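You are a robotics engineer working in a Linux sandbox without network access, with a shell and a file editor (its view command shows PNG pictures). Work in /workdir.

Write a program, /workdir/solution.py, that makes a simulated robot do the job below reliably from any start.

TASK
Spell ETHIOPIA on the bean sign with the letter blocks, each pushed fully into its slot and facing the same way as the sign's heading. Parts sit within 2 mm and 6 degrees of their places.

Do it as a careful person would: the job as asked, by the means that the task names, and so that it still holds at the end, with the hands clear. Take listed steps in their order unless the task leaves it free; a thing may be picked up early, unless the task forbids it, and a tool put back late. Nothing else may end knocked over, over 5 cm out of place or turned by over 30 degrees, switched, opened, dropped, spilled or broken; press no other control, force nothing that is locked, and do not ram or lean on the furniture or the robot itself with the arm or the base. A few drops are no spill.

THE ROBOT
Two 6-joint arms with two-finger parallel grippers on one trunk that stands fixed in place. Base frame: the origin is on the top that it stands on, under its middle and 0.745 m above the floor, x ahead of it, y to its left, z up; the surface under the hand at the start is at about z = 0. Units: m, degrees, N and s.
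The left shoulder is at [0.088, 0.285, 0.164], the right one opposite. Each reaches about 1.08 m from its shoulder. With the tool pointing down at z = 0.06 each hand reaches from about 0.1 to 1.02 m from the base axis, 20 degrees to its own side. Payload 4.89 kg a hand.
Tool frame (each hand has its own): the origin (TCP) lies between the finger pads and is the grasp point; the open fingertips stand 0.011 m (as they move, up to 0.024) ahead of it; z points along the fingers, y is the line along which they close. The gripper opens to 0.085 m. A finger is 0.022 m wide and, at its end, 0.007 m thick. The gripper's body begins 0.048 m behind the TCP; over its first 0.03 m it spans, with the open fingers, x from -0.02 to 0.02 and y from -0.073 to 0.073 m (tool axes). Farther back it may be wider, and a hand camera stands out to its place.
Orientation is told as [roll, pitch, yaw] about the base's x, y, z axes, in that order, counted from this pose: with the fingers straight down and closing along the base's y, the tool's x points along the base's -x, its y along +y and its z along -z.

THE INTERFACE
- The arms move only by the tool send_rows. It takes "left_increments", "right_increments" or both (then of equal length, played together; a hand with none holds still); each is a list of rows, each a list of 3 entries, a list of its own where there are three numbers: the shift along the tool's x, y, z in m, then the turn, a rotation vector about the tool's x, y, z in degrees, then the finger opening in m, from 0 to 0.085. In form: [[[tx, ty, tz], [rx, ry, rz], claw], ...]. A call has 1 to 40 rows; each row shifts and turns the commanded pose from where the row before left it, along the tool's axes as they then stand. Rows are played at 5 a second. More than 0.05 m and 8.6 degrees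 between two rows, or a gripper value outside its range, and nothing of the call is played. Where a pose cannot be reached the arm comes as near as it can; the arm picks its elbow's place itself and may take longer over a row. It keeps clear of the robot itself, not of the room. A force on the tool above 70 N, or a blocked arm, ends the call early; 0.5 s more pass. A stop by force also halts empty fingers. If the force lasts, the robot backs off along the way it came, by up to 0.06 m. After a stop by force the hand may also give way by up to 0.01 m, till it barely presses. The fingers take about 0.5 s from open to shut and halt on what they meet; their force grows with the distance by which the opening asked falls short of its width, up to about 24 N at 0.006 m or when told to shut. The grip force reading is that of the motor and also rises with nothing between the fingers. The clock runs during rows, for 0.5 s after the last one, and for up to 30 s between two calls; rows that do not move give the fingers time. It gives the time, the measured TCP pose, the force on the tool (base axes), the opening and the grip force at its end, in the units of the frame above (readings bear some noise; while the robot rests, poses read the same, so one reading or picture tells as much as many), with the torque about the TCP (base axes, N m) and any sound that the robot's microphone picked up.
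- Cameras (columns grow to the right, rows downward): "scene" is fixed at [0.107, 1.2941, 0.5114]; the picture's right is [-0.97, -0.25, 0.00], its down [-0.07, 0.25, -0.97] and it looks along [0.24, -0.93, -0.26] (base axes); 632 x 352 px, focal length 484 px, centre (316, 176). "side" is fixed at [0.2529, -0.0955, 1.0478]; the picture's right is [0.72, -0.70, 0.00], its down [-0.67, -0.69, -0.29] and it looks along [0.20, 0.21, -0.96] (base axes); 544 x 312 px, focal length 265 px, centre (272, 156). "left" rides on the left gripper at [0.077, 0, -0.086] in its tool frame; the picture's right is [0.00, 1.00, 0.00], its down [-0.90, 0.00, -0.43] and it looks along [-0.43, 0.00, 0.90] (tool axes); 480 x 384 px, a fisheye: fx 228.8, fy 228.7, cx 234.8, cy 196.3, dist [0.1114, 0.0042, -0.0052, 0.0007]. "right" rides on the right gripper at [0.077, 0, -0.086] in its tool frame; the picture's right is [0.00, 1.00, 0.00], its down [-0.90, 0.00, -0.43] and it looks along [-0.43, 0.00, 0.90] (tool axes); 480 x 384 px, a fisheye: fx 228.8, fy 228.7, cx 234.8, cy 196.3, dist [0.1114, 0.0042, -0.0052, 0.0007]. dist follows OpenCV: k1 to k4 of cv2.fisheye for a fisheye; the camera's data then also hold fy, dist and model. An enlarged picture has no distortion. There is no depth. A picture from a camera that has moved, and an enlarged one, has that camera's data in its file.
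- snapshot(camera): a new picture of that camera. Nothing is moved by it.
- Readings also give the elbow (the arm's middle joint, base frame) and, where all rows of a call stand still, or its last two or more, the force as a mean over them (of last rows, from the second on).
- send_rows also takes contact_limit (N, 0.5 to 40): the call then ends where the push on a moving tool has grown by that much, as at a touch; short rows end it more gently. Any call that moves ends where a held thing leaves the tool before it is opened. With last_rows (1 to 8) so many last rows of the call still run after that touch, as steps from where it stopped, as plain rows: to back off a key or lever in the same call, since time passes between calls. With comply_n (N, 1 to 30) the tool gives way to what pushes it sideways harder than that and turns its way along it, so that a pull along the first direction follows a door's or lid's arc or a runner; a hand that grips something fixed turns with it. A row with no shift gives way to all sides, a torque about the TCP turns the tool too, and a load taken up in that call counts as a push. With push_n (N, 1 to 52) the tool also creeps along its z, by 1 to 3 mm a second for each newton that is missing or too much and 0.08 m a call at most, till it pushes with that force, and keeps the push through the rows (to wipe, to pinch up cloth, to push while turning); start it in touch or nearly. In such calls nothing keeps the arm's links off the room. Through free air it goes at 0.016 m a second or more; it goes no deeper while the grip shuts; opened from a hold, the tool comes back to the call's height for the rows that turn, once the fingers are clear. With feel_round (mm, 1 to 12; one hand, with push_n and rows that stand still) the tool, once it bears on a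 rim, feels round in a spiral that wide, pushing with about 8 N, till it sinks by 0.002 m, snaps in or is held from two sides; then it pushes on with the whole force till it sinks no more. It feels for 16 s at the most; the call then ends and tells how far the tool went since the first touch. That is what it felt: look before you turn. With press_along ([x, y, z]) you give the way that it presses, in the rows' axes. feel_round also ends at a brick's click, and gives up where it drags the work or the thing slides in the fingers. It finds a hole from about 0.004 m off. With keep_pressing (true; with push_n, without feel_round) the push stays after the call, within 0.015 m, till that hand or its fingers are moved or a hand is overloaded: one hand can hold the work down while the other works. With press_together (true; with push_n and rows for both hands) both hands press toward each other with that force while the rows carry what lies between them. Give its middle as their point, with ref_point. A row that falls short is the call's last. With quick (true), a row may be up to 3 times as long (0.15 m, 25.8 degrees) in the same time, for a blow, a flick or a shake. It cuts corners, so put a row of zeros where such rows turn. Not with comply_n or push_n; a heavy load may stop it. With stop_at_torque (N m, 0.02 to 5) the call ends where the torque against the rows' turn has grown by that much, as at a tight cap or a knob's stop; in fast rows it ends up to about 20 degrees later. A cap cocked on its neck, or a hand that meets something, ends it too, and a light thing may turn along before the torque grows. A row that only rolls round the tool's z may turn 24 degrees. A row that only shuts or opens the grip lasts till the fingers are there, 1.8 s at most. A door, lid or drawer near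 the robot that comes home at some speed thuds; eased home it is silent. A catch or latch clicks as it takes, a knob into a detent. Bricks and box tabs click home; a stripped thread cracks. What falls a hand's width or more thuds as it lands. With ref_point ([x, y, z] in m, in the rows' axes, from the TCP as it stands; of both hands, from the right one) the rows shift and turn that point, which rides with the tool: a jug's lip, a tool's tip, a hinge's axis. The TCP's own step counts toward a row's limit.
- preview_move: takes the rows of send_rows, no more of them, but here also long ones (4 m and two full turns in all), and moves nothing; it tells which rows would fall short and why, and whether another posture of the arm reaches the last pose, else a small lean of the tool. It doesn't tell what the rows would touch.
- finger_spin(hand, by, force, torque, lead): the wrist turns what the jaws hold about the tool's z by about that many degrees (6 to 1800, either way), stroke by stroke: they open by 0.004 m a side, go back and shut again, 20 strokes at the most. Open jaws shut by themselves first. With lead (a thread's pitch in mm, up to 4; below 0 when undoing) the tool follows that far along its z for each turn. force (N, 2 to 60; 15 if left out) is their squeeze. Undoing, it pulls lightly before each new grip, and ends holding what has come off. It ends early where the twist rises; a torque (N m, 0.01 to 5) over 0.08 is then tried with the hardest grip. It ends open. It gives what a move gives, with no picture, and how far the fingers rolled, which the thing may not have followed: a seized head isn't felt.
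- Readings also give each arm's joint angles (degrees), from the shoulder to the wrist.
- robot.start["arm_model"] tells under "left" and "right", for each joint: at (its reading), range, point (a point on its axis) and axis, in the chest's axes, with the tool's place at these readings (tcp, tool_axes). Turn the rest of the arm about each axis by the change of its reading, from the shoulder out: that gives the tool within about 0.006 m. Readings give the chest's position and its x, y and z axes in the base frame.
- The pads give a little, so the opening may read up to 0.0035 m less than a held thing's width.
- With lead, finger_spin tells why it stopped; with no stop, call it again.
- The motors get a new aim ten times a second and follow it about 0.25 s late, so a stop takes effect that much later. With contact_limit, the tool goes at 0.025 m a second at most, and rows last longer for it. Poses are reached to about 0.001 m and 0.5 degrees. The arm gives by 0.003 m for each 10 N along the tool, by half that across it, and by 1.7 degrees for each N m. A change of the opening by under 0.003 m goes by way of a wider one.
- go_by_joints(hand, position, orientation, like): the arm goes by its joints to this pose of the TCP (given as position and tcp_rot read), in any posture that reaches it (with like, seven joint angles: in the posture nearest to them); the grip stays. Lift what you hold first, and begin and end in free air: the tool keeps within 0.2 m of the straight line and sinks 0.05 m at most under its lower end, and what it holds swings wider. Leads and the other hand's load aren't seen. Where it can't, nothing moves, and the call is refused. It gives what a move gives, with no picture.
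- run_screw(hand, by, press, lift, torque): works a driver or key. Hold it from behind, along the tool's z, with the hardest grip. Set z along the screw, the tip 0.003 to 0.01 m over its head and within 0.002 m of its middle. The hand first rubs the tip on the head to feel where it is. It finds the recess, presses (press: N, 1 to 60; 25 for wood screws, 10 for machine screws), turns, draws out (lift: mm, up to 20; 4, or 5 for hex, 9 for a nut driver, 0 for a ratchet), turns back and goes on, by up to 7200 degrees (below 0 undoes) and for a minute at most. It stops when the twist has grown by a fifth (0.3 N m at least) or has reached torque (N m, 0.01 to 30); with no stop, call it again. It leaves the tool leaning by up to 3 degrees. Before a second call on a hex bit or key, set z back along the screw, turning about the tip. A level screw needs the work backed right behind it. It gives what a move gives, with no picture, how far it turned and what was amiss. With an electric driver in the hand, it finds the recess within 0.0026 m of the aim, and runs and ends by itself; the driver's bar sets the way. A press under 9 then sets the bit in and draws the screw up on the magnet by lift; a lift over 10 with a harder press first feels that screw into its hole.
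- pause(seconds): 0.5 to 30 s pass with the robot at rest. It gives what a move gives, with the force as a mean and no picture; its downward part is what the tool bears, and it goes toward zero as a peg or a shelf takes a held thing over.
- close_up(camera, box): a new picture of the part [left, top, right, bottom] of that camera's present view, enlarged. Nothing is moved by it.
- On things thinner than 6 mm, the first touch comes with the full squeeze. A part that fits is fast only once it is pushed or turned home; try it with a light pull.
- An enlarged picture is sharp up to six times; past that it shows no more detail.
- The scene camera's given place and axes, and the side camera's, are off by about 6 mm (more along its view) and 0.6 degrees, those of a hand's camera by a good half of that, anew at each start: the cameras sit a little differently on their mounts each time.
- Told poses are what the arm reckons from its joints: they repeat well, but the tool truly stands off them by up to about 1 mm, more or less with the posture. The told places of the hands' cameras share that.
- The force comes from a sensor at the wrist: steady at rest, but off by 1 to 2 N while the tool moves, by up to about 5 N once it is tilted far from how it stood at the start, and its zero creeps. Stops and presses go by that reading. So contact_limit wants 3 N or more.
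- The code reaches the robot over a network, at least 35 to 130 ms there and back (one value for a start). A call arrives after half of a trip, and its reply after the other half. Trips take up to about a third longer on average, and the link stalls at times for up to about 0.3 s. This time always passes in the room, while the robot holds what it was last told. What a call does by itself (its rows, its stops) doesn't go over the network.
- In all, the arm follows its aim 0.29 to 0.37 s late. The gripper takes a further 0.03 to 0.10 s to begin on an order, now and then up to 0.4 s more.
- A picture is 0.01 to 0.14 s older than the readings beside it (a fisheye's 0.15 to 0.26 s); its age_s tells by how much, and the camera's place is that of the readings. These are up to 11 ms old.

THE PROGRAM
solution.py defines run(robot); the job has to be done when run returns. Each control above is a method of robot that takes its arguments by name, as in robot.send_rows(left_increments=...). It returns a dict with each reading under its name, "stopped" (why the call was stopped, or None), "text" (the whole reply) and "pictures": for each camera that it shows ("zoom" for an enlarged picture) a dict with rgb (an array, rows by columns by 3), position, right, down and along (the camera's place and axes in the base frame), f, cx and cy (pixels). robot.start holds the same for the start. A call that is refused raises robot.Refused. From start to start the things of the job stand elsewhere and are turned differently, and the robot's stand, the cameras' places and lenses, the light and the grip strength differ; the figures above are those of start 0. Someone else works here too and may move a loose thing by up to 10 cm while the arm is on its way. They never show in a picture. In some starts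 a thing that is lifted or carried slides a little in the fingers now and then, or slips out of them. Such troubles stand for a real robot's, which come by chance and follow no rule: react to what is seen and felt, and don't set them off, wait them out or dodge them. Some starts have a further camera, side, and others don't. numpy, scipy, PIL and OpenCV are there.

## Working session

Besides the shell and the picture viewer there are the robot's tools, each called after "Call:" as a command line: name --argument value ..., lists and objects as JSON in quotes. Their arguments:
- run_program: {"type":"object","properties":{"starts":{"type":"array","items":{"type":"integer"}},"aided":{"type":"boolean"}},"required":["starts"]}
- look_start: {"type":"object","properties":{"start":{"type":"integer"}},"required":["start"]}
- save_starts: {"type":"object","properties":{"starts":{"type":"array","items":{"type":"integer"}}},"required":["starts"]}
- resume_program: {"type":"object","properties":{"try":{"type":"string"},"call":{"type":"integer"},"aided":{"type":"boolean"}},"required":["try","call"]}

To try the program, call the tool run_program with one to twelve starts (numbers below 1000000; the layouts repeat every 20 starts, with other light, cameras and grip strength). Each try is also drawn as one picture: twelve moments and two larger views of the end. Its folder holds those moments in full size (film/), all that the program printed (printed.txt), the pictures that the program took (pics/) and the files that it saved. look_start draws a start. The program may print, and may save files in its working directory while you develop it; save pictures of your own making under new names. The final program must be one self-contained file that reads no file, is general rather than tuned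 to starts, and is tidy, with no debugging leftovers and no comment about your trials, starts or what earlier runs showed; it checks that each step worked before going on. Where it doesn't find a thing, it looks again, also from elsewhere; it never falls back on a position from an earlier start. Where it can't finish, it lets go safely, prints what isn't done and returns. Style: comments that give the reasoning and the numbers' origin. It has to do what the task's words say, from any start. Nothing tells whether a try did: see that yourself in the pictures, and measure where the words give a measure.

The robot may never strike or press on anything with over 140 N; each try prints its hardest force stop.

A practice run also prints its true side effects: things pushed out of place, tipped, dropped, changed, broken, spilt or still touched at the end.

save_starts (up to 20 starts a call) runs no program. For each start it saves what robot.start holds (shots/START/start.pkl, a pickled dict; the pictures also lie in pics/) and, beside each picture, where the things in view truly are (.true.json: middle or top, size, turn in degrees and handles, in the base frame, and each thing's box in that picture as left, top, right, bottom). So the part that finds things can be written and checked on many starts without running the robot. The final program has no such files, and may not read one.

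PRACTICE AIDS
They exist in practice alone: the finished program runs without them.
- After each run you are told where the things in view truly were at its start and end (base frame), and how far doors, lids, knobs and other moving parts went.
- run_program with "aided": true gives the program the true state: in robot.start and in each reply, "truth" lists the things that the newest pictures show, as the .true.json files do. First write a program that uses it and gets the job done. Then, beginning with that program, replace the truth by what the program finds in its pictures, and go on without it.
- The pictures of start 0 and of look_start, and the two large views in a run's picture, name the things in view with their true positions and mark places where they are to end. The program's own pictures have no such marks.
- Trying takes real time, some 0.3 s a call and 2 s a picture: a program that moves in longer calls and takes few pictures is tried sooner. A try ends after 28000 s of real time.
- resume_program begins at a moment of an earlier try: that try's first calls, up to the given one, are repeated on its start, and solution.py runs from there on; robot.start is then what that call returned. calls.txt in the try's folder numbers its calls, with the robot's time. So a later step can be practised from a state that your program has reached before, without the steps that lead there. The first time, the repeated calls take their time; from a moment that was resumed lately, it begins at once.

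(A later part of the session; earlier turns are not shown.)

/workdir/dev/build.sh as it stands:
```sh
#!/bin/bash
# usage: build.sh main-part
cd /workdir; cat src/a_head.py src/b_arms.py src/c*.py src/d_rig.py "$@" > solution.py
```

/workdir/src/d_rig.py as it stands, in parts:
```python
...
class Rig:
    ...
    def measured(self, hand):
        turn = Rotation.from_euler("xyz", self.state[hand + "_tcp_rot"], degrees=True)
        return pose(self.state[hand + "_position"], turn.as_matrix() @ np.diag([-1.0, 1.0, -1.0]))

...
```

```bash
cd /workdir && cat src/a_head.py src/b_arms.py src/c1_view.py
```

```text
"""Spell ETHIOPIA on the bean sign."""
import itertools

import cv2
import numpy as np
from scipy import ndimage
from scipy.optimize import least_squares
from scipy.spatial.distance import cdist
from scipy.spatial.transform import Rotation

WORD = "ETHIOPIA"
HANDS = ("right", "left")
OTHER = {"right": "left", "left": "right"}
X, Y, Z = np.eye(3)

WALL_BEHIND_SIGN = 0.46
TALLEST = 0.103


class Setback(Exception):
    """A step did not work out; the caller looks again and tries another way."""


# --------------------------------------------------------------------------
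# Poses (4 x 4 matrices)
# --------------------------------------------------------------------------

def pose(position=(0, 0, 0), axes=np.eye(3)):
    matrix = np.eye(4)
    matrix[:3, :3], matrix[:3, 3] = axes, position
    return matrix


def axes_from(z, x):
    """Right-handed axes with this z, and x as near as can be to the given."""
    z = z / np.linalg.norm(z)
    x = x - z * (x @ z)
    x = x / np.linalg.norm(x)
    return np.column_stack([x, np.cross(z, x), z])


def heading(degrees):
    return np.array([np.cos(np.radians(degrees)), np.sin(np.radians(degrees)), 0.0])


def pointing_down(position, yaw):
    """The tool with its fingers straight down, at the yaw that readings tell."""
    return pose(position, axes_from(-Z, -heading(yaw)))


def shifted(matrix, by):
    return pose(by) @ matrix


def apply(matrix, points):
    return points @ matrix[:3, :3].T + matrix[:3, 3]


def turn_between(a, b):
    """The rotation vector in degrees, in a's axes, that leads from a to b."""
    return Rotation.from_matrix(a[:3, :3].T @ b[:3, :3]).as_rotvec(degrees=True)


# --------------------------------------------------------------------------
# The arms: kinematics and the room that they take
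# --------------------------------------------------------------------------

# Lengths and ranges from robot.start["arm_model"], for the right arm; the left
# one is its mirror image. The ranges are narrowed by a few degrees, and the
# fifth joint is kept 20 degrees from the wrist's singular postures.
ARM_FOOT = np.array([0.06, -0.42, 0.164])
UPPER_ARM, FOREARM, WRIST, HAND = 0.425, 0.392, 0.100, 0.242
SHOULDER_ASIDE, ELBOW_ASIDE, WRIST_ASIDE = 0.138, -0.131, 0.127
JOINT_LOW = np.array([-100, -60, 12, -60, 20, -172])
JOINT_HIGH = np.array([110, 105, 160, 268, 160, 172])
MIRROR = {"right": np.array([1, 1, 1]), "left": np.array([1, -1, 1])}

# The idle arm waits with its fingers 0.6 m up, above the other arm's wrist,
# and with its shoulder turned away from the sign.
PARKED = np.array([20.0, -15.0, 55.0, 40.0, 90.0, 20.0])


def forward(hand, joints):
    """The tool's pose, and the arm's corner points from the foot outward."""
    pan, lift, elbow, bend, tilt, roll = np.radians(joints)
    out = heading(joints[0])
    aside = np.cross(Z, out)

    def leaning(angle):
        return np.sin(angle) * out + np.cos(angle) * Z

    wrist = leaning(lift + elbow - bend + np.pi / 2)
    corners = np.cumsum([ARM_FOOT, SHOULDER_ASIDE * aside, UPPER_ARM * leaning(lift),
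                         ELBOW_ASIDE * aside, FOREARM * leaning(lift + elbow),
                         WRIST_ASIDE * aside, WRIST * wrist], axis=0)
    z = np.cos(tilt) * aside - np.sin(tilt) * leaning(lift + elbow - bend)
    x = -np.cos(roll) * wrist - np.sin(roll) * np.cross(z, wrist)
    mirror = MIRROR[hand]
    tool = pose((corners[-1] + HAND * z) * mirror, axes_from(z * mirror, x * mirror))
    return tool, corners * mirror


def inverse(hand, tool):
    """The joints for this pose with the elbow up, or None if out of reach."""
    x, z, position = (tool[:3, column] * MIRROR[hand] for column in (0, 2, 3))
    reach = position - HAND * z - ARM_FOOT
    offset = (SHOULDER_ASIDE + ELBOW_ASIDE + WRIST_ASIDE) / np.hypot(*reach[:2])
    if offset >= 1:
        return None
    pan = np.arctan2(reach[1], reach[0]) - np.arcsin(offset)
    out = heading(np.degrees(pan))
    pitch = np.arctan2(-z @ out, -z[2])
    wrist = np.cos(pitch) * out - np.sin(pitch) * Z
    far, high = (reach - WRIST * wrist) @ out, (reach - WRIST * wrist)[2]
    cosine = (far ** 2 + high ** 2 - UPPER_ARM ** 2 - FOREARM ** 2) / (2 * UPPER_ARM * FOREARM)
    if abs(cosine) >= 1:
        return None
    elbow = np.arccos(cosine)
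    lift = np.arctan2(far, high) - np.arctan2(FOREARM * np.sin(elbow), UPPER_ARM + FOREARM * cosine)
    joints = np.degrees([pan, lift, elbow, lift + elbow - pitch, np.arccos(z @ np.cross(Z, out)),
                         np.arctan2(-x @ np.cross(z, wrist), -x @ wrist)])
    return joints if np.all((JOINT_LOW <= joints) & (joints <= JOINT_HIGH)) else None


def beads(start, end, radius, count):
    """A rod as a string of spheres: rows of x, y, z and radius."""
    return np.column_stack([np.linspace(start, end, count), np.full(count, radius)])


def gap(spheres, others):
    return np.min(cdist(spheres[:, :3], others[:, :3]) - spheres[:, 3:] - others[:, 3])


# The trunk between the arms (foot, bracket, leaning pole) and the links'
# radii are measured in pictures of the robot.
TRUNK = np.vstack([beads([0, 0, 0.02], [0, 0, 0.06], 0.06, 2),
                   beads([-0.1, 0, 0.115], [0.05, 0, 0.115], 0.035, 5),
                   beads([-0.03, 0, 0.12], [-0.2, 0, 1.0], 0.03, 24)])

# In tool axes: the gripper's body, its knuckles, the fingers and the camera.
HAND_SPHERES = np.vstack([beads([0, 0, -0.27], [0, 0, -0.085], 0.044, 6),
                          beads([0, -0.045, -0.06], [0, 0.045, -0.06], 0.03, 4),
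                          beads([0, -0.04, -0.005], [0, 0.04, -0.005], 0.025, 4),
                          beads([0.05, 0, -0.11], [0.085, 0, -0.1], 0.032, 2)])


def arm_spheres(hand, joints):
    """The spheres of the arm's inner part, forearm, wrist and hand."""
    tool, (foot, shoulder, upper, elbow, wrist1, wrist2, wrist3) = forward(hand, joints)
    inner = np.vstack([beads(foot * [1, 1, 0], foot, 0.07, 4),
                       beads(foot, shoulder + 0.12 * (shoulder - foot), 0.063, 4),
                       beads(shoulder, upper, 0.054, 10),
                       beads(upper + 0.12 * (upper - elbow), elbow, 0.06, 4)])
    wrist = np.vstack([beads(wrist1 + 0.15 * (wrist1 - wrist2), wrist2, 0.044, 4),
                       beads(wrist2, wrist3, 0.046, 3)])
    hand_spheres = np.column_stack([apply(tool, HAND_SPHERES[:, :3]), HAND_SPHERES[:, 3]])
    return inner, beads(elbow, wrist1, 0.044, 10), wrist, hand_spheres


# --------------------------------------------------------------------------
# The gripper's shape and the hand cameras
# --------------------------------------------------------------------------

# The hand camera in tool axes, as the robot's description gives it.
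CAMERA_ON_TOOL = pose([0.077, 0, -0.086], axes_from(np.array([-0.431, 0, 0.902]), Y))


def tip_ahead(opening):
    """How far the fingertips are ahead of the TCP.

    They swing on 57.5 mm links: 11 mm ahead when open, 24 mm when nearly shut."""
    return np.sqrt(0.0575 ** 2 - (opening / 2 - 0.0055) ** 2) - 0.033


def gripper_parts(opening):
    """The gripper as convex parts in tool axes, each given by two rectangles.

    A rectangle is (half x, least y, greatest y, z); measured in side views."""
    inner, tip = opening / 2, tip_ahead(opening)
    finger = [((0.011, inner, inner + 0.008, tip), (0.011, inner, inner + 0.015, tip - 0.036)),
              ((0.014, inner, inner + 0.020, tip - 0.036), (0.020, inner, inner + 0.032, tip - 0.050)),
              ((0.020, inner, inner + 0.032, tip - 0.050), (0.020, 0.0, 0.073, -0.085))]
    mirrored = [[(x, -far, -near, z) for x, near, far, z in part] for part in finger]
    body = [((0.032, -0.04, 0.04, -0.062), (0.04, -0.04, 0.04, -0.085))]
    return [np.array([[[(side * x, y, z) for y in (near, far)] for side in (-1, 1)] for x, near, far, z in part])
            for part in finger + mirrored + body]


class View:
    """One picture of a hand camera, with the tool's pose when it was taken."""

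    def __init__(self, hand, picture, tool, opening, mount=np.eye(4)):
        self.hand, self.picture, self.tool, self.mount = hand, picture, tool, mount
        self.told = pose(picture["position"], axes_from(np.array(picture["along"]), np.array(picture["right"])))
        # Logarithms make an edge equally strong in glare and in shadow; the
        # offset keeps the grain of dark parts small.
        self.shade = np.log(cv2.GaussianBlur(picture["rgb"].astype(np.float32), (0, 0), 0.7) + 12)
        self.free = self.beside_gripper(opening)

    @property
    def camera(self):
        return self.told @ self.mount

    @property
    def eye(self):
        return self.camera[:3, 3]

    def project(self, points):
        """The pixels (column, row) at which points of the base frame appear."""
        lens, camera = self.picture, self.camera
        local = (points - camera[:3, 3]) @ camera[:3, :3]
        if lens.get("model") == "fisheye":
            radius = np.hypot(local[..., 0], local[..., 1]) + 1e-12
            angle = np.arctan2(radius, local[..., 2])
            scale = angle * np.polyval([*lens["dist"][::-1], 1], angle ** 2) / radius
        else:
            scale = 1 / np.maximum(local[..., 2], 1e-6)
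        focal = np.array([lens["f"], lens.get("fy", lens["f"])])
        # The told centre counts from the picture's corner, not a pixel's middle.
        return local[..., :2] * scale[..., None] * focal + [lens["cx"] - 0.5, lens["cy"] - 0.5]

    def beside_gripper(self, opening):
        """A mask of the pixels that the camera's own gripper does not hide."""
        free = np.ones(self.shade.shape[:2], np.uint8)
        for part in gripper_parts(opening):
            corners = part.reshape(-1, 3)
            outline = np.linspace(corners[:, None], corners[None], 5).reshape(-1, 3)
            pixels = np.clip(self.project(apply(self.tool, outline)), -3000, 3000)
            cv2.fillConvexPoly(free, cv2.convexHull(pixels.astype(np.int32)), 0)
        if self.picture.get("model") == "fisheye":   # its corners are black
            rows, columns = np.indices(free.shape)
            free[np.hypot(columns - self.picture["cx"], rows - self.picture["cy"]) > 272] = 0
        return cv2.erode(free, np.ones((5, 5), np.uint8), borderValue=0).astype(np.float32)

    @staticmethod
    def at(image, pixels):
        """An image's values at pixels of any array shape; 0 outside of it."""
        flat = pixels.reshape(-1, 2).astype(np.float32)
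        padded = np.resize(flat, (len(flat) // 1000 + 1, 1000, 2))   # remap wants rows of limited length
        values = cv2.remap(image, padded, None, cv2.INTER_LINEAR)
        return values.reshape(-1, *image.shape[2:])[:len(flat)].reshape(pixels.shape[:-1] + image.shape[2:])

    def colours(self, points):
        """The log colours at these points, and whether each is in the free part."""
        pixels = self.project(points)
        return self.at(self.shade, pixels), self.at(self.free, pixels) > 0.99


def plane_grid(frame, half_x, half_y, step):
    """Points on the x-y plane of a frame, x along the rows, centred on its origin."""
    xs, ys = (step * np.arange(-round(half / step), round(half / step) + 1) for half in (half_x, half_y))
    return apply(frame, np.stack([*np.meshgrid(xs, ys), np.zeros((len(ys), len(xs)))], axis=-1))


def small_move(numbers):
    """A pose from a shift (m) and a rotation vector (radians)."""
    return pose(numbers[:3], Rotation.from_rotvec(numbers[3:]).as_matrix())
```

```bash
cd /workdir && cat src/c2_sign.py src/d_rig.py src/z_collect.py
```

```text
# --------------------------------------------------------------------------
# Finding the sign, and calibrating the hand cameras on its slots
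# --------------------------------------------------------------------------

# The sign's frame: origin in the middle of its top, x in the reading
# direction, y away from the reader, z up. Sizes are measured in close-ups.
SIGN_TOP = 0.057
SLOT_PITCH = 0.043
SLOT_HALF = np.array([0.0125, 0.0045])
SLOT_RIM = -0.001      # the dark opening begins under a chamfer


def slot_frame(sign, slot):
    return sign @ pose([(slot - (len(WORD) - 1) / 2) * SLOT_PITCH, 0, 0])


def find_sign(view):
    """The sign's frame to a few millimetres from one view, or None.

    The sign is the place where eight dark spots at the slots' pitch lie in a
    row on reddish wood. It is taken to be read from the robot's side."""
    step = 0.002
    grid = plane_grid(pose([view.eye[0], view.eye[1], SIGN_TOP]), 0.45, 0.45, step)
    colours, free = view.colours(grid)
    red = cv2.GaussianBlur(colours[..., 0], (0, 0), 1)
    darker = cv2.morphologyEx(red, cv2.MORPH_BLACKHAT, np.ones((9, 9), np.uint8))
    wood = cv2.blur((colours[..., 0] - colours[..., 1] > 0.2) * np.float32(free), (15, 15))
    spots = np.minimum(darker, 0.5) * wood
    best = (0, None)
    for angle in range(-180, 0):
        along = heading(angle)[:2] * SLOT_PITCH / step
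        score = 0
        for place in np.arange(-3.5, 4, 0.5):   # the slots count for it, the webs between against
            shift = np.float32([[1, 0, -place * along[0]], [0, 1, -place * along[1]]])
            score = score + cv2.warpAffine(spots, shift, spots.shape[::-1]) * (1 if place % 1 else -1)
        score = cv2.GaussianBlur(score, (0, 0), 1.5)
        if score.max() > best[0]:
            best = (score.max(), pose(grid.reshape(-1, 3)[score.argmax()], axes_from(Z, heading(angle))))
    return best[1] if best[0] > 0.6 else None


def find_slot(view, slot, search):
    """Where the view shows the middle of the slot expected at this frame, or None.

    The opening is the rectangle whose four sides all step from dark to light."""
    step, reach = 0.00025, 4
    half = np.round(SLOT_HALF / step).astype(int)
    grid = plane_grid(slot @ pose([0, 0, SLOT_RIM]), *(SLOT_HALF + search + 2 * reach * step), step)
    colours, free = view.colours(grid)
    sight = view.eye - slot[:3, 3]
    if not free.all() or sight[2] < np.hypot(*sight[:2]):   # flatter than 45 degrees, the rim hides it
        return None
    red = cv2.GaussianBlur(colours[..., 0], (0, 0), 1.2)
    ends = cv2.blur(np.gradient(red, axis=1), (1, 2 * half[1] - 7))
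    sides = cv2.blur(np.gradient(red, axis=0), (2 * half[0] - 7, 1))
    steps = np.array([np.roll(ends, -half[0], 1), -np.roll(ends, half[0], 1),
                      np.roll(sides, -half[1], 0), -np.roll(sides, half[1], 0)])
    inside = np.s_[half[1] + 2 * reach:-half[1] - 2 * reach, half[0] + 2 * reach:-half[0] - 2 * reach]
    score = np.sqrt(np.maximum(steps, 0)).mean(axis=0)[inside]
    row, column = np.unravel_index(score.argmax(), score.shape)
    if steps[:, *inside][:, row, column].min() < 0.012:
        return None
    weights = np.maximum(score - 0.9 * score.max(), 0)
    return np.tensordot(weights, grid[inside], 2) / weights.sum()


def calibrate(views, sign):
    """Fit the sign's frame and both cameras' mounts to the slots in all views.

    The mounts are off by some 4 mm and 0.4 degrees, which views at different
    yaws tell apart from the sign's own place. Returns the frame and the mounts."""
    mounts = {view.hand: view.mount for view in views}
    numbers = np.zeros(15)

    def unpack(numbers):
        return (sign @ small_move([*numbers[:2], 0, 0, 0, numbers[2]]),
                {hand: small_move(numbers[3 + 6 * i:9 + 6 * i]) for i, hand in enumerate(HANDS)})

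    def misfit(numbers):
        frame, mounts = unpack(numbers)
        errors = [numbers[3:] / np.tile([0.004] * 3 + [0.007] * 3, 2)]
        for view, slot, pixel in sightings:
            view.mount = mounts[view.hand]
            errors.append((view.project(apply(slot_frame(frame, slot), SLOT_RIM * Z)) - pixel) / 0.3)
        return np.concatenate(errors)

    for search in (0.016, 0.003):
        frame, mounts = unpack(numbers)
        sightings = []
        for view, slot in itertools.product(views, range(len(WORD))):
            view.mount = mounts[view.hand]
            middle = find_slot(view, slot_frame(frame, slot), search)
            if middle is not None:
                sightings.append((view, slot, view.project(middle)))
        numbers = least_squares(misfit, numbers, loss="soft_l1", x_scale=0.004).x
    fitting = np.abs(misfit(numbers)[12:]).reshape(-1, 2).max(axis=1) < 3
    #DEV
    print('calib n',len(sightings),fitting.sum(),'rms px',np.round(0.3*np.sqrt(np.mean(misfit(numbers)[12:]**2)),3),np.round(numbers[3:]*1000,1))
    #END
    for hand in HANDS:
        if sum(good and view.hand == hand for good, (view, _, _) in zip(fitting, sightings)) < 10:
            raise Setback(f"the {hand} camera sees too few of the sign's slots")
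    frame, mounts = unpack(numbers)
    for view in views:
        view.mount = mounts[view.hand]
    return frame, mounts


# --------------------------------------------------------------------------
# Driving the robot
# --------------------------------------------------------------------------

ROW_SHIFT, ROW_TURN, CALL_ROWS = 0.048, 8.4, 40   # just inside send_rows' limits
ROOM_MARGIN = 0.015                               # kept between an arm and all else


class Rig:
    """The robot, with the poses last commanded and moves checked for room."""

    def __init__(self, robot):
        self.robot, self.state = robot, robot.start
        self.aim = {hand: self.measured(hand) for hand in HANDS}
        self.opening = {hand: 0.085 for hand in HANDS}
        # Until the sign tells where the wall is, only the space that the
        # hands started in is known to be free.
        self.wall = max(arm_spheres(hand, self.joints(hand))[3][:, 0].max() for hand in HANDS) + 0.061

    def measured(self, hand):
        turn = Rotation.from_euler("xyz", self.state[hand + "_tcp_rot"], degrees=True)
        return pose(self.state[hand + "_position"], turn.as_matrix() @ np.diag([-1.0, 1.0, -1.0]))

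    def joints(self, hand):
        return np.delete(self.state[hand + "_joint angles"], 2)   # the third is a dummy

    def width(self, hand):
        return self.state[hand + "_gripper_width"]

    def force(self, hand):
        return np.array(self.state[hand + "_ft_force"])

    def play(self, hand, poses, rest=0, **options):
        """Lead the tool through these poses, then rest for so many rows.

        Returns why the robot stopped early, or None."""
        rows, last = [], self.aim[hand]
        for following in poses:
            step = np.linalg.inv(last) @ following
            rows.append([step[:3, 3].tolist(), turn_between(last, following).tolist(), self.opening[hand]])
            last = following
        rows += [[[0.0] * 3, [0.0] * 3, self.opening[hand]]] * rest
        for first in range(0, len(rows), CALL_ROWS):
            self.state = self.robot.send_rows(**{hand + "_increments": rows[first:first + CALL_ROWS]}, **options)
            if self.state["stopped"]:
                self.aim[hand] = self.measured(hand)   # a stop resets the commanded pose
                return self.state["stopped"]
        self.aim[hand] = last
        return None

    def has_room(self, hand, joints, other_joints=PARKED, hands_meet=False):
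        """Whether the arm clears the wall, the trunk, itself and the other arm."""
        inner, forearm, wrist, tool = arm_spheres(hand, joints)
        other = arm_spheres(OTHER[hand], other_joints)
        outer = np.vstack([forearm, wrist, tool])
        gaps = [self.wall - np.max(outer[:, 0] + outer[:, 3]),
                gap(np.vstack([inner, outer]), np.vstack([TRUNK, *other[:3]])),
                gap(np.vstack([inner, forearm, wrist] + ([] if hands_meet else [tool])), other[3]),
                gap(np.vstack([wrist, tool]), inner),
                gap(tool[6:], forearm)]
        return min(gaps) > ROOM_MARGIN

    def reach(self, hand, tool, **room):
        """The joints for this pose if the arm can take it safely, else None."""
        joints = inverse(hand, tool)
        return joints if joints is not None and self.has_room(hand, joints, **room) else None

    def route(self, hand, goal):
        """Poses that lead to these joints through free air.

        The joints move evenly, which keeps the arm in its posture. Where that
        arc is not free, it is split at a posture drawn in toward the shoulder."""
        start, other = self.joints(hand), self.joints(OTHER[hand])
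        lowest = min(forward(hand, joints)[0][2, 3] for joints in (start, goal)) - 0.004
        middle = (start + goal) / 2
        drawn_in = [-5, 105, 100, 90]
        detours = [[], [np.r_[middle[0], drawn_in, middle[5]]],
                   [np.r_[start[0], drawn_in, start[5]], np.r_[goal[0], drawn_in, goal[5]]],
                   [np.r_[start[0], PARKED[1:5], start[5]], np.r_[goal[0], drawn_in, goal[5]]],
                   [np.r_[start[0], drawn_in, start[5]], np.r_[goal[0], PARKED[1:5], goal[5]]]]
        for detour in detours:
            stops = [start, *detour, goal]
            path = [joints for a, b in zip(stops, stops[1:]) for joints in self.even_steps(hand, a, b)]
            poses = [forward(hand, joints)[0] for joints in path]
            if all(tool[2, 3] > lowest and self.has_room(hand, joints, other) for tool, joints in zip(poses, path)):
                return poses
        raise Setback(f"no free way for the {hand} arm")

    @staticmethod
    def even_steps(hand, start, goal):
        """The fewest even steps of the joints that each fit into one row."""
        count = 1
        while True:
            path = np.linspace(start, goal, count + 1)
            poses = [forward(hand, joints)[0] for joints in path]
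            excess = max(max(np.linalg.norm(b[:3, 3] - a[:3, 3]) / (ROW_SHIFT - 0.002),
                             np.linalg.norm(turn_between(a, b)) / (ROW_TURN - 0.4))
                         for a, b in zip(poses, poses[1:]))
            if excess <= 1:
                return path[1:]
            count = max(count + 1, int(count * excess))

    def travel(self, hand, tool, rest=1):
        """Go to a pose in free air. One row of rest lets a picture be sharp."""
        joints = inverse(hand, tool)
        if joints is None:
            raise Setback(f"the {hand} arm does not reach")
        self.arrive(hand, self.play(hand, self.route(hand, joints), rest))

    def glide(self, hand, tool, step=0.03, rest=0, **options):
        """Go to a pose on a straight line; returns why it stopped, or None."""
        start = self.aim[hand]
        shift, turn = tool[:3, 3] - start[:3, 3], turn_between(start, tool)
        count = int(max(np.linalg.norm(shift) / step, np.linalg.norm(turn) / ROW_TURN)) + 1
        poses = [pose(start[:3, 3] + part * shift,
                      start[:3, :3] @ Rotation.from_rotvec(part * turn, degrees=True).as_matrix())
                 for part in np.arange(1, count + 1) / count]
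        return self.play(hand, poses, rest, **options)

    def arrive(self, hand, stopped):
        """Check that a move ended where it was meant to."""
        missed = np.linalg.norm(self.measured(hand)[:3, 3] - self.aim[hand][:3, 3])
        if stopped or missed > 0.008:
            self.aim[hand] = self.measured(hand)
            raise Setback(stopped or f"the {hand} hand fell short by {missed * 1000:.0f} mm")

    def park(self, hand):
        if np.abs(self.joints(hand) - PARKED).max() > 2:
            self.travel(hand, forward(hand, PARKED)[0], rest=0)


import pickle, time
def run(robot):
    t0=time.time()
    rig=Rig(robot); log=[]
    def snap(h,tag):
        r=robot.snapshot(camera=h); log.append((h,tag,r['pictures'][h],rig.measured(h)))
    th=robot.start['truth']
    for h in HANDS:
        a=rig.aim[h]; rig.glide(h,shifted(a,[min(0,0.42-a[0,3]),0,0.04]))
    rig.park('left')
    rig.travel('right',pointing_down([0.31,0.04,0.27],0)); snap('right','over')
    n=[t for t in rig.state['truth'] if t['name']=='letter n block'][0]['centre']; s=np.array([n[0]-0.13,n[1]-0.023,0])
    rig.wall=s[0]+WALL_BEHIND_SIGN
    for h in HANDS:
        m=MIRROR[h][1]
        if h=='left': rig.park('right')
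        for cx,cy,yaw in [(0.06,0.10,-90),(0.03,-0.07,0),(0.03,-0.25,0),(0.06,-0.14,90),(0.27,-0.07,150),(0.29,-0.25,160),(0.16,-0.40,90)]:
            tool=pointing_down(s+[cx,cy*m,0.2]+0.077*heading(yaw*m),yaw*m)
            if rig.reach(h,tool) is None: print('skip',h,cx,cy,yaw,inverse(h,tool)); continue
            try: rig.travel(h,tool)
            except Setback as e: print('setback',e,h,cx,cy,yaw); continue
            snap(h,'survey')
    print('t',rig.state['t'],'real',time.time()-t0)
    pickle.dump(dict(log=log,truth=th+rig.state['truth'],sign=s),open('log.pkl','wb'))
```

```bash
cd /workdir && cat dev/base.py dev/fake.py dev/kin0.py dev/t_cal.py dev/mont.py src/z_test.py; cat shots/0/pics/000_side.true.json | head -60; ls shots/0/pics; nproc
```

```text
import time, pickle
import numpy as np, cv2
from scipy.spatial.transform import Rotation as Rot
DOWN=np.diag([-1.,1.,-1.]); Z=np.array([0,0,1.])
def R_of(rpy): return Rot.from_euler('xyz',rpy,degrees=True).as_matrix()@DOWN
def down(y): return R_of([0,0,y])
def fk(hand,q):
    a=np.radians(q); r=np.array([np.cos(a[0]),np.sin(a[0]),0]); l=np.array([-r[1],r[0],0])
    d=lambda t: np.sin(t)*r+np.cos(t)*Z
    base=np.array([0.06,-0.42,0.164]); sh=base+0.138*l; up=sh+0.425*d(a[1]); el=up-0.131*l
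    w1=el+0.392*d(a[1]+a[2]); w2=w1+0.127*l; ph=a[1]+a[2]-a[3]; e=d(ph+np.pi/2); w3=w2+0.1*e
    z=np.cos(a[4])*l+np.sin(a[4])*d(ph+np.pi); x=-e*np.cos(a[5])-np.cross(z,e)*np.sin(a[5])
    tcp=w3+0.242*z
    M=np.array([1,1 if hand=='right' else -1,1])
    x=x*M; z=z*M
    return tcp*M,np.c_[x,np.cross(z,x),z],np.array([base,sh,up,el,w1,w2,w3])*M
def ik(hand,p,R):
    M=np.array([1,1 if hand=='right' else -1,1]); x=R[:,0]*M; z=R[:,2]*M
    w=np.array(p)*M-0.242*z-[0.06,-0.42,0.164]
    j1=np.arctan2(w[1],w[0])-np.arcsin(0.134/np.hypot(*w[:2])); r=np.array([np.cos(j1),np.sin(j1),0]); l=np.array([-r[1],r[0],0])
    j6=np.arccos(z@l); ph=np.arctan2(-z@r,-z[2]); e=np.cos(ph)*r-np.sin(ph)*Z; w=w-0.1*e
    a,b=0.425,0.392; u,h=w@r,w[2]; j4=np.arccos((u*u+h*h-a*a-b*b)/(2*a*b)); j2=np.arctan2(u,h)-np.arctan2(b*np.sin(j4),a+b*np.cos(j4))
    return np.degrees([j1,j2,j4,j2+j4-ph,j6,np.arctan2(-x@np.cross(z,e),-x@e)])
def frame(z,x):
    z=np.array(z,float); z/=np.linalg.norm(z); x=np.array(x,float); x-=z*(x@z); x/=np.linalg.norm(x); return np.c_[x,np.cross(z,x),z]
class Bot:
    def __init__(s,robot):
        s.r=robot; s.last=robot.start; s.grip={h:s.last[h+'_gripper_width'] if s.last[h+'_gripper_width']<0.085 else 0.085 for h in ['left','right']}; s.log=[]
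        s.cmd={h:s.pose(h) for h in ['left','right']}
    def pose(s,h): return np.array(s.last[h+'_position']),R_of(s.last[h+'_tcp_rot'])
    def play(s,h,poses,still=0,**k):
        p0,R0=s.cmd[h]; rows=[]
        for p,R in poses:
            rows.append([(R0.T@(p-p0)).tolist(),Rot.from_matrix(R0.T@R).as_rotvec(degrees=True).tolist(),s.grip[h]]); p0,R0=p,R
        rows+=[[[0,0,0],[0,0,0],s.grip[h]]]*still
        for i in range(0,len(rows),40):
            s.last=s.r.send_rows(**{h+'_increments':rows[i:i+40]},**k)
            if s.last['stopped']: break
        s.cmd[h]=(p0,R0); pp,RR=s.pose(h)
        print(h,np.round(p0,4),'err',np.round((pp-p0)*1000,1),np.round(np.degrees(Rot.from_matrix(RR.T@R0).magnitude()),2),'t',s.last['t'],s.last['stopped'],'F',s.last[h+'_ft_force'],'T',s.last[h+'_wrist_torque'],'w',s.last[h+'_gripper_width'],s.last[h+'_grasp_force'],{k:v for k,v in s.last.items() if not k.startswith(('left_','right_','chest','truth','pictures','text','t','stopped'))})
        if s.last['stopped']: s.cmd[h]=s.pose(h)
    def joint(s,h,p,R,still=0):
        q0=ik(h,*s.cmd[h]); q1=ik(h,p,R); n=1
        while True:
            P=[fk(h,q)[:2] for q in np.linspace(q0,q1,n+1)]
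            if all(np.linalg.norm(a[0]-b[0])<0.048 and Rot.from_matrix(a[1].T@b[1]).magnitude()<np.radians(8.4) for a,b in zip(P,P[1:])): break
            n+=1
        s.play(h,P[1:],still)
    def line(s,h,p,step=0.02,still=0,**k):
        p0,R=s.cmd[h]; n=int(max(1,np.ceil(np.linalg.norm(p-p0)/step)))
        s.play(h,[(x,R) for x in np.linspace(p0,p,n+1)[1:]],still,**k)
    def fingers(s,h,w,n=1): s.grip[h]=w; s.play(h,[],n)
    def snap(s,c):
        r=s.r.snapshot(camera=c); s.log.append((c,r['pictures'][c],s.last)); return r['pictures'][c]
    def zoom(s,c,box):
        r=s.r.close_up(camera=c,box=[int(b) for b in box]); p=r['pictures']['zoom']; s.log.append((c+'z',p,s.last)); return p
    def truth(s,name):
        print([(t['centre'],t['yaw'],t['tilt']) for t in s.last['truth'] if name in t['name']])
"""A kinematic stand-in for the robot, to check routes without the simulator."""
import pickle, numpy as np, sys
sys.path.insert(0,'/workdir'); sys.path.insert(0,'/workdir/dev')
import solution as S, kin0
from scipy.spatial.transform import Rotation as Rot
class Fake:
    def __init__(s,n):
        s.start=pickle.load(open(f'/workdir/shots/{n}/start.pkl','rb')); s.start['truth']=kin0.truth(n); s.st=dict(s.start)
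        s.T={h:S.pose(s.st[h+'_position'],kin0.R_of(s.st[h+'_tcp_rot'])) for h in S.HANDS}
    def send_rows(s,**k):
        for h in S.HANDS:
            for t,r,w in k.get(h+'_increments',[]):
                assert np.linalg.norm(t)<=0.05 and np.linalg.norm(r)<=8.6,(t,r)
                s.T[h]=s.T[h]@S.pose(t,Rot.from_rotvec(r,degrees=True).as_matrix()); s.st['t']+=0.2
            s.st[h+'_position']=s.T[h][:3,3].tolist(); s.st[h+'_tcp_rot']=Rot.from_matrix(s.T[h][:3,:3]@kin0.DOWN).as_euler('xyz',degrees=True).tolist()
            s.st[h+'_joint angles']=np.insert(S.inverse(h,s.T[h]),2,0).tolist()
        s.st['t']+=0.6
        return dict(s.st)
    def snapshot(s,camera): return s.start
if __name__=='__main__':
    import os; os.chdir('/tmp')
    for n in range(20): print('--',n); S.run(Fake(n))
import numpy as np, pickle, cv2, json
from scipy.spatial.transform import Rotation as Rot
DOWN=np.diag([-1.,1.,-1.])
def R_of(rpy): return Rot.from_euler('xyz',rpy,degrees=True).as_matrix()@DOWN
Z=np.array([0,0,1.])
def fk(hand,q):
    a=np.radians(q); r=np.array([np.cos(a[0]),np.sin(a[0]),0]); l=np.array([-r[1],r[0],0])
    d=lambda t: np.sin(t)*r+np.cos(t)*Z
    base=np.array([0.06,-0.42,0.164]); sh=base+0.138*l; up=sh+0.425*d(a[1]); el=up-0.131*l
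    w1=el+0.392*d(a[1]+a[2]); w2=w1+0.127*l; ph=a[1]+a[2]-a[3]; e=d(ph+np.pi/2); w3=w2+0.1*e
    z=np.cos(a[4])*l+np.sin(a[4])*d(ph+np.pi); x=-e*np.cos(a[5])-np.cross(z,e)*np.sin(a[5])
    tcp=w3+0.242*z
    M=np.array([1,1 if hand=='right' else -1,1])
    x=x*M; z=z*M
    return tcp*M,np.c_[x,np.cross(z,x),z],np.array([base,sh,up,el,w1,w2,w3])*M
def proj(p,P):
    P=np.atleast_2d(P)-p['position']; x=P@p['right']; y=P@p['down']; z=P@p['along']
    if p.get('model')=='fisheye':
        r=np.hypot(x,y)+1e-12; t=np.arctan2(r,z); k=p['dist']; td=t*(1+k[0]*t**2+k[1]*t**4+k[2]*t**6+k[3]*t**8)
        return np.c_[p['cx']+p['f']*td*x/r,p['cy']+p['fy']*td*y/r]
    return np.c_[p['cx']+p['f']*x/z,p['cy']+p['f']*y/z]
def truth(s):
    th={}
    for c in ['scene','side','left','right']:
        for t in json.load(open(f'/workdir/shots/{s}/pics/000_{c}.true.json'))['things']: th[(t['name'],tuple(t['centre']))]=t
    return list(th.values())
def board(s):
    n=[t for t in truth(s) if t['name']=='letter n block'][0]['centre']; return np.array([n[0]-0.07,n[1]-0.023,0])
if __name__=='__main__':
    tiles=[]
    for s in range(20):
        d=pickle.load(open(f'shots/{s}/start.pkl','rb'))
        for h in ['left','right']:
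            q=np.delete(d['arm_model'][h]['at'],2); p,R,_=fk(h,q)
            print(s,h,np.round((p-d[h+'_position'])*1000,1),np.round(np.degrees(Rot.from_matrix(R.T@R_of(d[h+'_tcp_rot'])).magnitude()),2),d['arm_model'][h]['point'][0],d['pictures'][h]['f'],d['pictures'][h]['dist'],end=' | ')
        print()
        p=d['pictures']['scene']; im=p['rgb'][...,::-1].copy(); b=board(s)
        def line(A,B,c):
            u=proj(p,np.linspace(A,B,20)); cv2.polylines(im,[np.round(u).astype(np.int32)],False,c,1)
        line(b+[0.4,-0.75,0],b+[0.4,0.5,0],(0,255,255)); line(b+[0.4,-0.75,0],b+[-0.4,-0.75,0],(0,255,255))
        line([0,0,0],[0,0,0.6],(0,0,255)); line([0,0,0.1],[0.1,0,0.1],(0,0,255))
        tiles.append(im)
    cv2.imwrite('/tmp/a.png',np.vstack([np.hstack([tiles[i] for i in r]) for r in [[0,1,3],[8,12,17],[9,14,19]]]))
import sys,pickle,glob,time,numpy as np,cv2
sys.path.insert(0,'/workdir')
import solution as S
def load(d):
    L=pickle.load(open(d+'/log.pkl','rb'))
    return L,[S.View(h,p,T,0.085) for h,tag,p,T in L['log']]
if __name__=='__main__':
  for pitch in [0.042,0.043]:
    S.SLOT_PITCH=pitch
    for d in sorted(glob.glob('runs/005_*')):
        L,V=load(d); t=time.time(); s=S.find_sign(V[0]); t1=time.time()-t
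        f,m=S.calibrate(V,s)
        print(d,L['sign'].round(3),s[:2,3].round(4),f[:2,3].round(4),np.degrees(np.arctan2(f[1,0],f[0,0])).round(2),round(t1,1),round(time.time()-t,1))
    cv2.imwrite('/tmp/a.png',np.hstack([(v.picture['rgb'][...,::-1]*(0.5+0.5*v.free[...,None])+60*(1-v.free[...,None])*[0,0,1]).astype(np.uint8) for v in (V[1],V[-3])]))
import sys,cv2,numpy as np,os
def mont(files,out,cols=4,cell=480):
    ims=[]
    for f in files:
        i=cv2.imread(f) if isinstance(f,str) else f
        s=cell/max(i.shape[:2]); 
        if abs(s-1)>1e-3: i=cv2.resize(i,None,fx=s,fy=s,interpolation=cv2.INTER_AREA if s<1 else cv2.INTER_CUBIC)
        c=np.zeros((cell,cell,3),np.uint8); c[:i.shape[0],:i.shape[1]]=i[:cell,:cell]
        if isinstance(f,str): cv2.putText(c,os.path.basename(f)[:-4],(5,15),0,0.5,(0,255,255),1)
        ims.append(c)
    while len(ims)%cols: ims.append(np.zeros_like(ims[0]))
    cv2.imwrite(out,np.vstack([np.hstack(ims[i:i+cols]) for i in range(0,len(ims),cols)]))
if __name__=='__main__': mont(sys.argv[4:],sys.argv[1],int(sys.argv[2]),int(sys.argv[3]))
import pickle, time
def run(robot):
    rig=Rig(robot); log=[]; A=np.array
    def snap(h,box=None):
        r=robot.snapshot(camera=h) if box is None else robot.close_up(camera=h,box=box)
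        p=list(r['pictures'].values())[0]; log.append((h,p,{k:rig.measured(k) for k in HANDS},dict(rig.opening)))
        return View(h,p,rig.measured(h),rig.width(h))
    def rep(tag,h='right'):
        print(tag,'z',round(rig.aim[h][2,3],4),'err',((rig.measured(h)[:3,3]-rig.aim[h][:3,3])*1000).round(1),'F',rig.force(h),'T',rig.state[h+'_wrist_torque'],'w',rig.width(h),[(t['centre'],t['yaw'],t['tilt']) for t in rig.state['truth'] if 'letter p' in t['name']],rig.state['stopped'],rig.state['t'],[l for l in rig.state['text'].split('\n') if not l.startswith(('left','right','chest','t:'))])
    for h in HANDS:
        a=rig.aim[h]; rig.glide(h,shifted(a,[min(0,0.42-a[0,3]),0,0.04]))
    rig.wall=0.735
    s=np.sqrt(.5); T=pose([0.42,-0.02,0.25],axes_from(A([0,s,-s]),A([0,-s,-s])))
    rig.park('left'); rig.opening['right']=0.03; rig.travel('right',T)
    cam=pose(apply(T,A([-0.2,0,-0.03])),axes_from(T[:3,0],T[:3,2]))
    cam=pose(apply(T,A([-0.2,0,-0.03])),axes_from(T[:3,0],-X)); 
    tl=cam@np.linalg.inv(CAMERA_ON_TOOL)
    try:
        tl=pose(apply(T,A([-0.2,0,-0.03])),axes_from(T[:3,0],Y*0-X)); tl=tl@pose([-0.077,0,0.086])
        rig.travel('left',tl,2); snap('left'); snap('left',[160,10,320,170])
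        T2=T@pose(axes=Rotation.from_rotvec([0,0,np.pi/2]).as_matrix()); rig.glide('right',T2,rest=2); snap('left'); snap('left',[100,0,360,260])
    except Setback as e: print(e)
    rig.park('left'); snap('left')
    # settle test
    rig.opening['right']=0.036
    rig.travel('right',pointing_down([0.275,0.10,0.2],-90),0)
    for i in range(4): snap('right'); 
    rig.travel('right',pointing_down([0.359,0.307,0.15],-40))
    rig.glide('right',pointing_down([0.359,0.307,0.076],-40),rest=1)
    rig.opening['right']=0; rig.play('right',[],1); rep('shut')
    rig.glide('right',pointing_down([0.359,0.307,0.18],-40),rest=1); rep('lifted')
    y=0.025-0.5*0.043
    rig.travel('right',pointing_down([0.275,y,0.18],-90),2); snap('right',[175,110,295,270])
    for dx,dy in [(0,0),(0.001,0),(-0.001,0),(0.002,0),(-0.002,0),(0,0.002),(0,-0.002)]:
        rig.glide('right',pointing_down([0.275+dx,y+dy,0.124],-90),rest=2); rep(f'above {dx} {dy}')
        rig.glide('right',pointing_down([0.275+dx,y+dy,0.102],-90),step=0.002,contact_limit=8); rep('   down')
        if dx==dy==0:
            rig.play('right',[],2,push_n=15); rep('   push'); snap('right',[175,110,295,270])
            rig.glide('right',shifted(rig.measured('right'),[0,0,0.003]),rest=2); rep('   pull')
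        rig.glide('right',pointing_down([0.275+dx,y+dy,0.124],-90),step=0.005); rep('   up')
    snap('right',[175,110,295,270])
    pickle.dump(log,open('log.pkl','wb'))
{"time_s": 0.0, "things": [{"name": "letter e block", "centre": [0.517, -0.028, 0.018], "size": [0.036, 0.016, 0.058], "yaw": 50.0, "tilt": 90, "foot_top_z": [0.0, 0.036], "box": [302, 168, 315, 181]}, {"name": "letter t block", "centre": [0.514, 0.076, 0.018], "size": [0.036, 0.016, 0.058], "yaw": -25.0, "tilt": 90, "foot_top_z": [0.0, 0.036], "box": [283, 151, 296, 163]}, {"name": "letter h block", "centre": [0.504, 0.26, 0.008], "size": [0.036, 0.016, 0.058], "yaw": -75.0, "tilt": 90, "foot_top_z": [0.0, 0.016], "box": [251, 122, 264, 137]}, {"name": "letter i block", "centre": [0.348, 0.128, 0.041], "size": [0.036, 0.016, 0.058], "yaw": 161.0, "tilt": 0, "foot_top_z": [0.012, 0.07], "box": [245, 170, 255, 180]}, {"name": "letter o block", "centre": [0.347, 0.174, 0.041], "size": [0.036, 0.016, 0.058], "yaw": 112.0, "tilt": 0, "foot_top_z": [0.012, 0.07], "box": [236, 162, 247, 172]}, {"name": "letter p block", "centre": [0.359, 0.307, 0.041], "size": [0.036, 0.016, 0.058], "yaw": 140.0, "tilt": 0, "foot_top_z": [0.012, 0.07], "box": [216, 138, 227, 146]}, {"name": "letter i block", "centre": [0.515, -0.098, 0.008], "size": [0.036, 0.016, 0.058], "yaw": 101.0, "tilt": 90, "foot_top_z": [0.0, 0.016], "box": [314, 180, 328, 196]}, {"name": "letter a block", "centre": [0.522, 0.154, 0.008], "size": [0.036, 0.016, 0.058], "yaw": 77.0, "tilt": 90, "foot_top_z": [0.0, 0.016], "box": [270, 137, 285, 150]}, {"name": "letter c block", "centre": [0.405, -0.136, 0.045], "size": [0.036, 0.016, 0.058], "yaw": -90.0, "tilt": 0, "foot_top_z": [0.016, 0.074], "box": [304, 209, 315, 219]}, {"name": "letter l block",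 "centre": [0.405, -0.228, 0.045], "size": [0.036, 0.016, 0.058], "yaw": -90.0, "tilt": 0, "foot_top_z": [0.016, 0.074], "box": [322, 228, 334, 238]}, {"name": "letter n block", "centre": [0.405, 0.048, 0.045], "size": [0.036, 0.016, 0.058], "yaw": -90.0, "tilt": 0, "foot_top_z": [0.016, 0.074], "box": [270, 174, 279, 185]}, {"name": "letter k block", "centre": [0.405, 0.186, 0.045], "size": [0.036, 0.016, 0.058], "yaw": -90.0, "tilt": 0, "foot_top_z": [0.016, 0.074], "box": [245, 149, 255, 160]}]}000_left.json
000_left.png
000_left.true.json
000_right.json
000_right.png
000_right.true.json
000_scene.json
000_scene.png
000_scene.true.json
000_side.json
000_side.png
000_side.true.json
2
```

View /workdir/start0/pics/000_side.png

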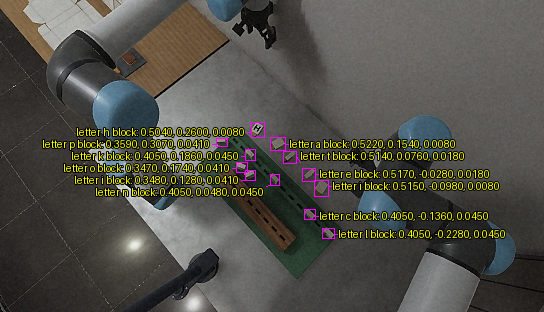

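```bash
cd /workdir && ls runs/005_start0/pics | head -40 && python dev/mont.py /tmp/a.png 4 480 $(ls runs/005_start0/pics/*.png | tail -15 | head -12)
```

```text
000_left.json
000_left.png
000_right.json
000_right.png
000_scene.json
000_scene.png
000_side.json
000_side.png
006_right.json
006_right.png
009_right.json
009_right.png
011_right.json
011_right.png
014_right.json
014_right.png
016_right.json
016_right.png
019_right.json
019_right.png
021_right.json
021_right.png
023_right.json
023_right.png
027_left.json
027_left.png
030_left.json
030_left.png
032_left.json
032_left.png
035_left.json
035_left.png
037_left.json
037_left.png
039_left.json
039_left.png
042_left.json
042_left.png
```

View /tmp/a.png

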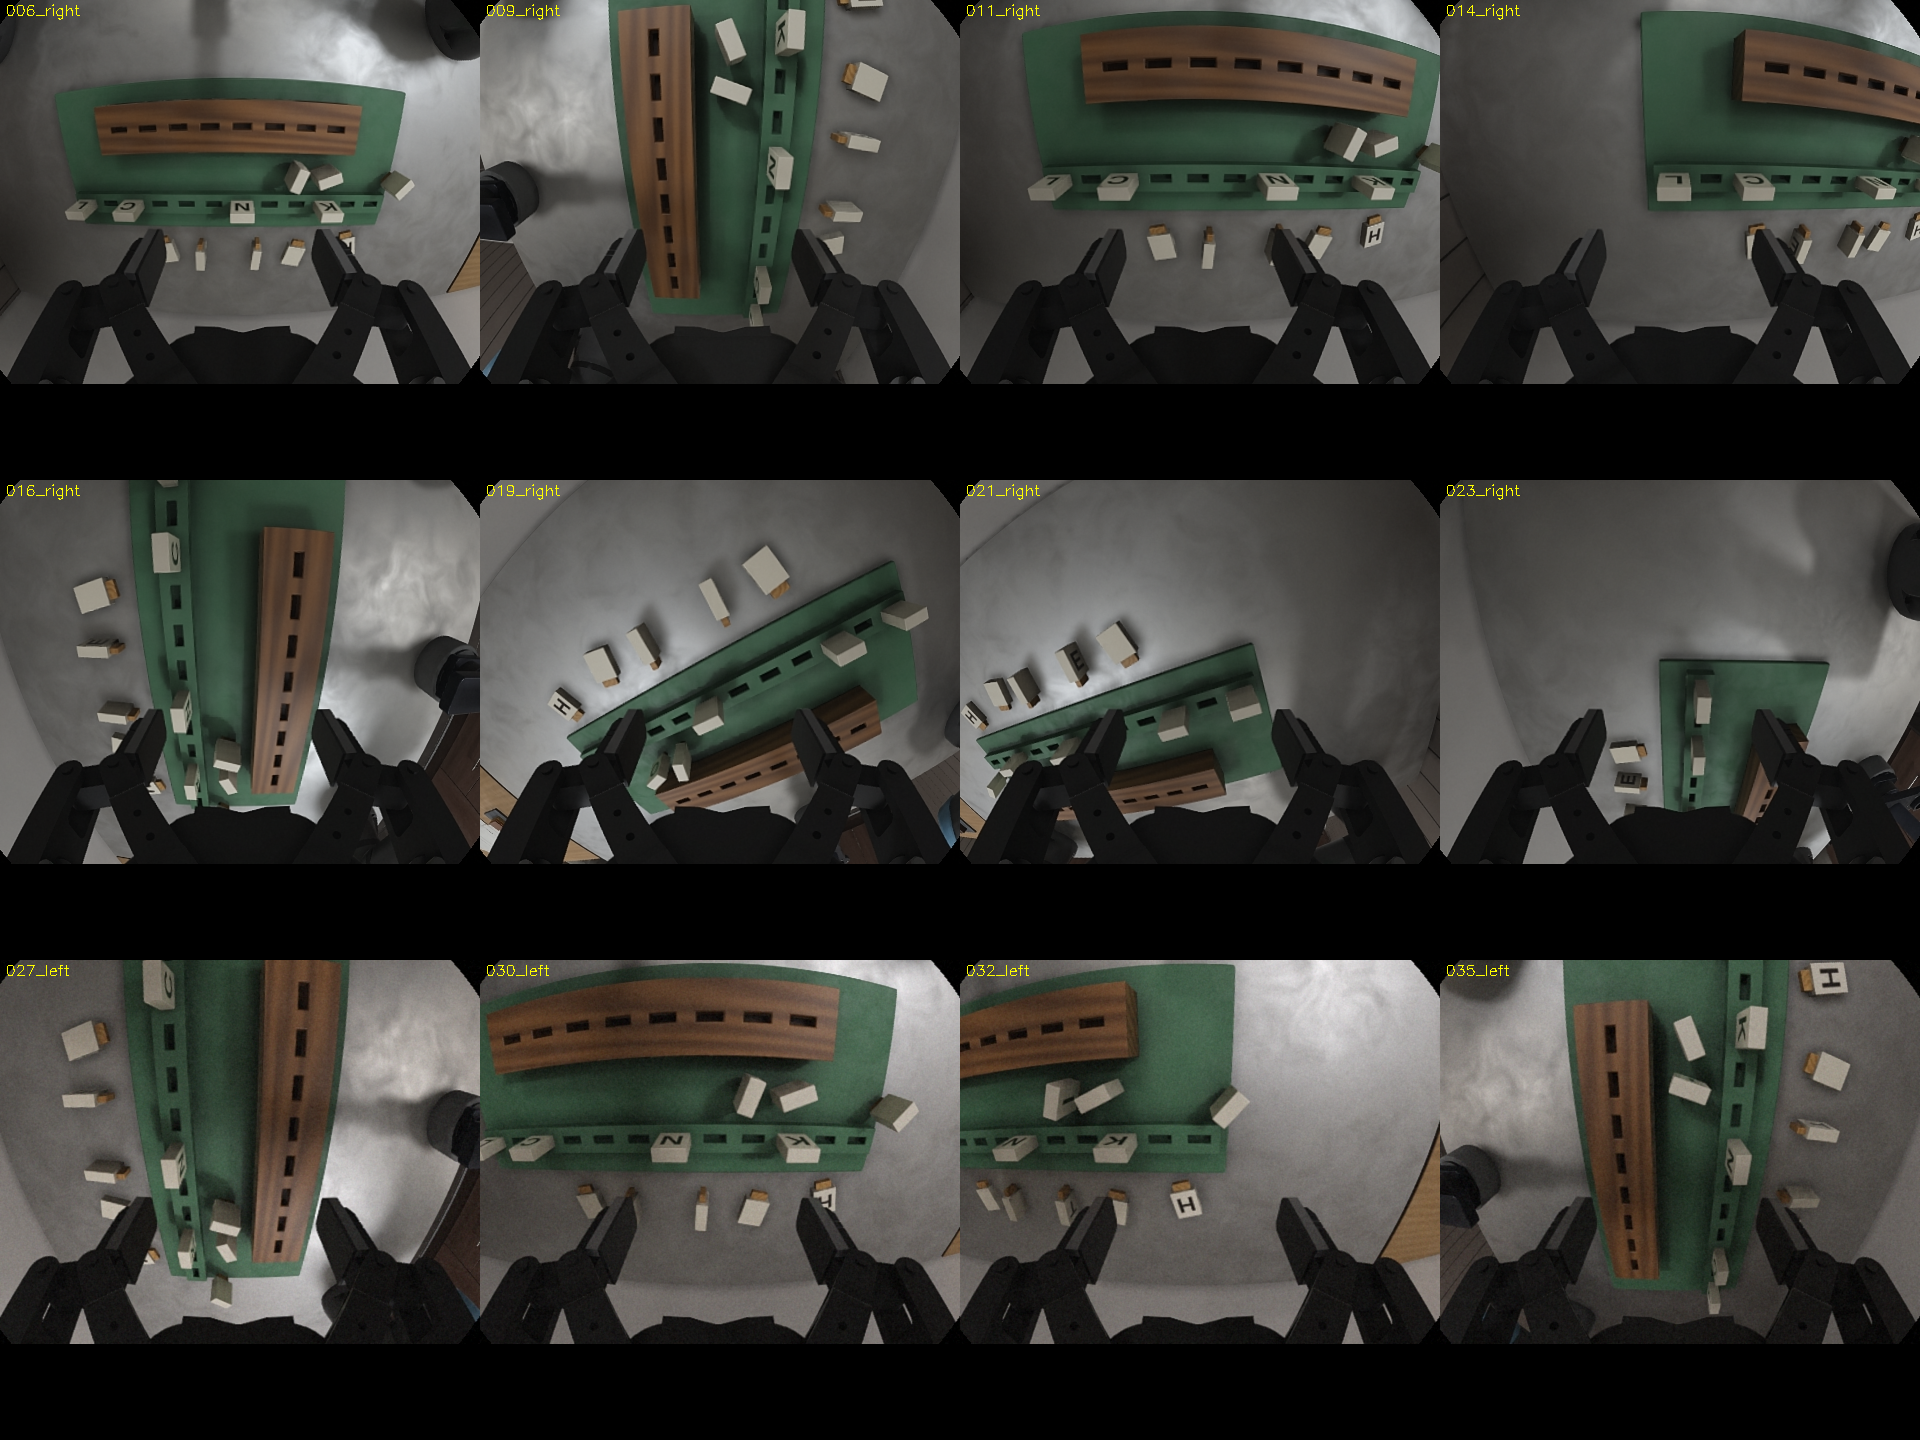

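```bash
cd /workdir && python - <<'E'
s=open('src/z_collect.py').read()
s=s.replace("log.append((h,tag,r['pictures'][h],rig.measured(h)))","log.append((h,tag,r['pictures'][h],rig.measured(h))); th.extend(r['truth'])")
s=s.replace("th=robot.start['truth']","th=list(robot.start['truth'])")
s=s.replace("n=[t for t in rig.state['truth'] if","n=[t for t in th if")
open('src/z_collect.py','w').write(s)
E
dev/build.sh src/z_collect.py; python -c "import solution"
```

```text
(no output)
```

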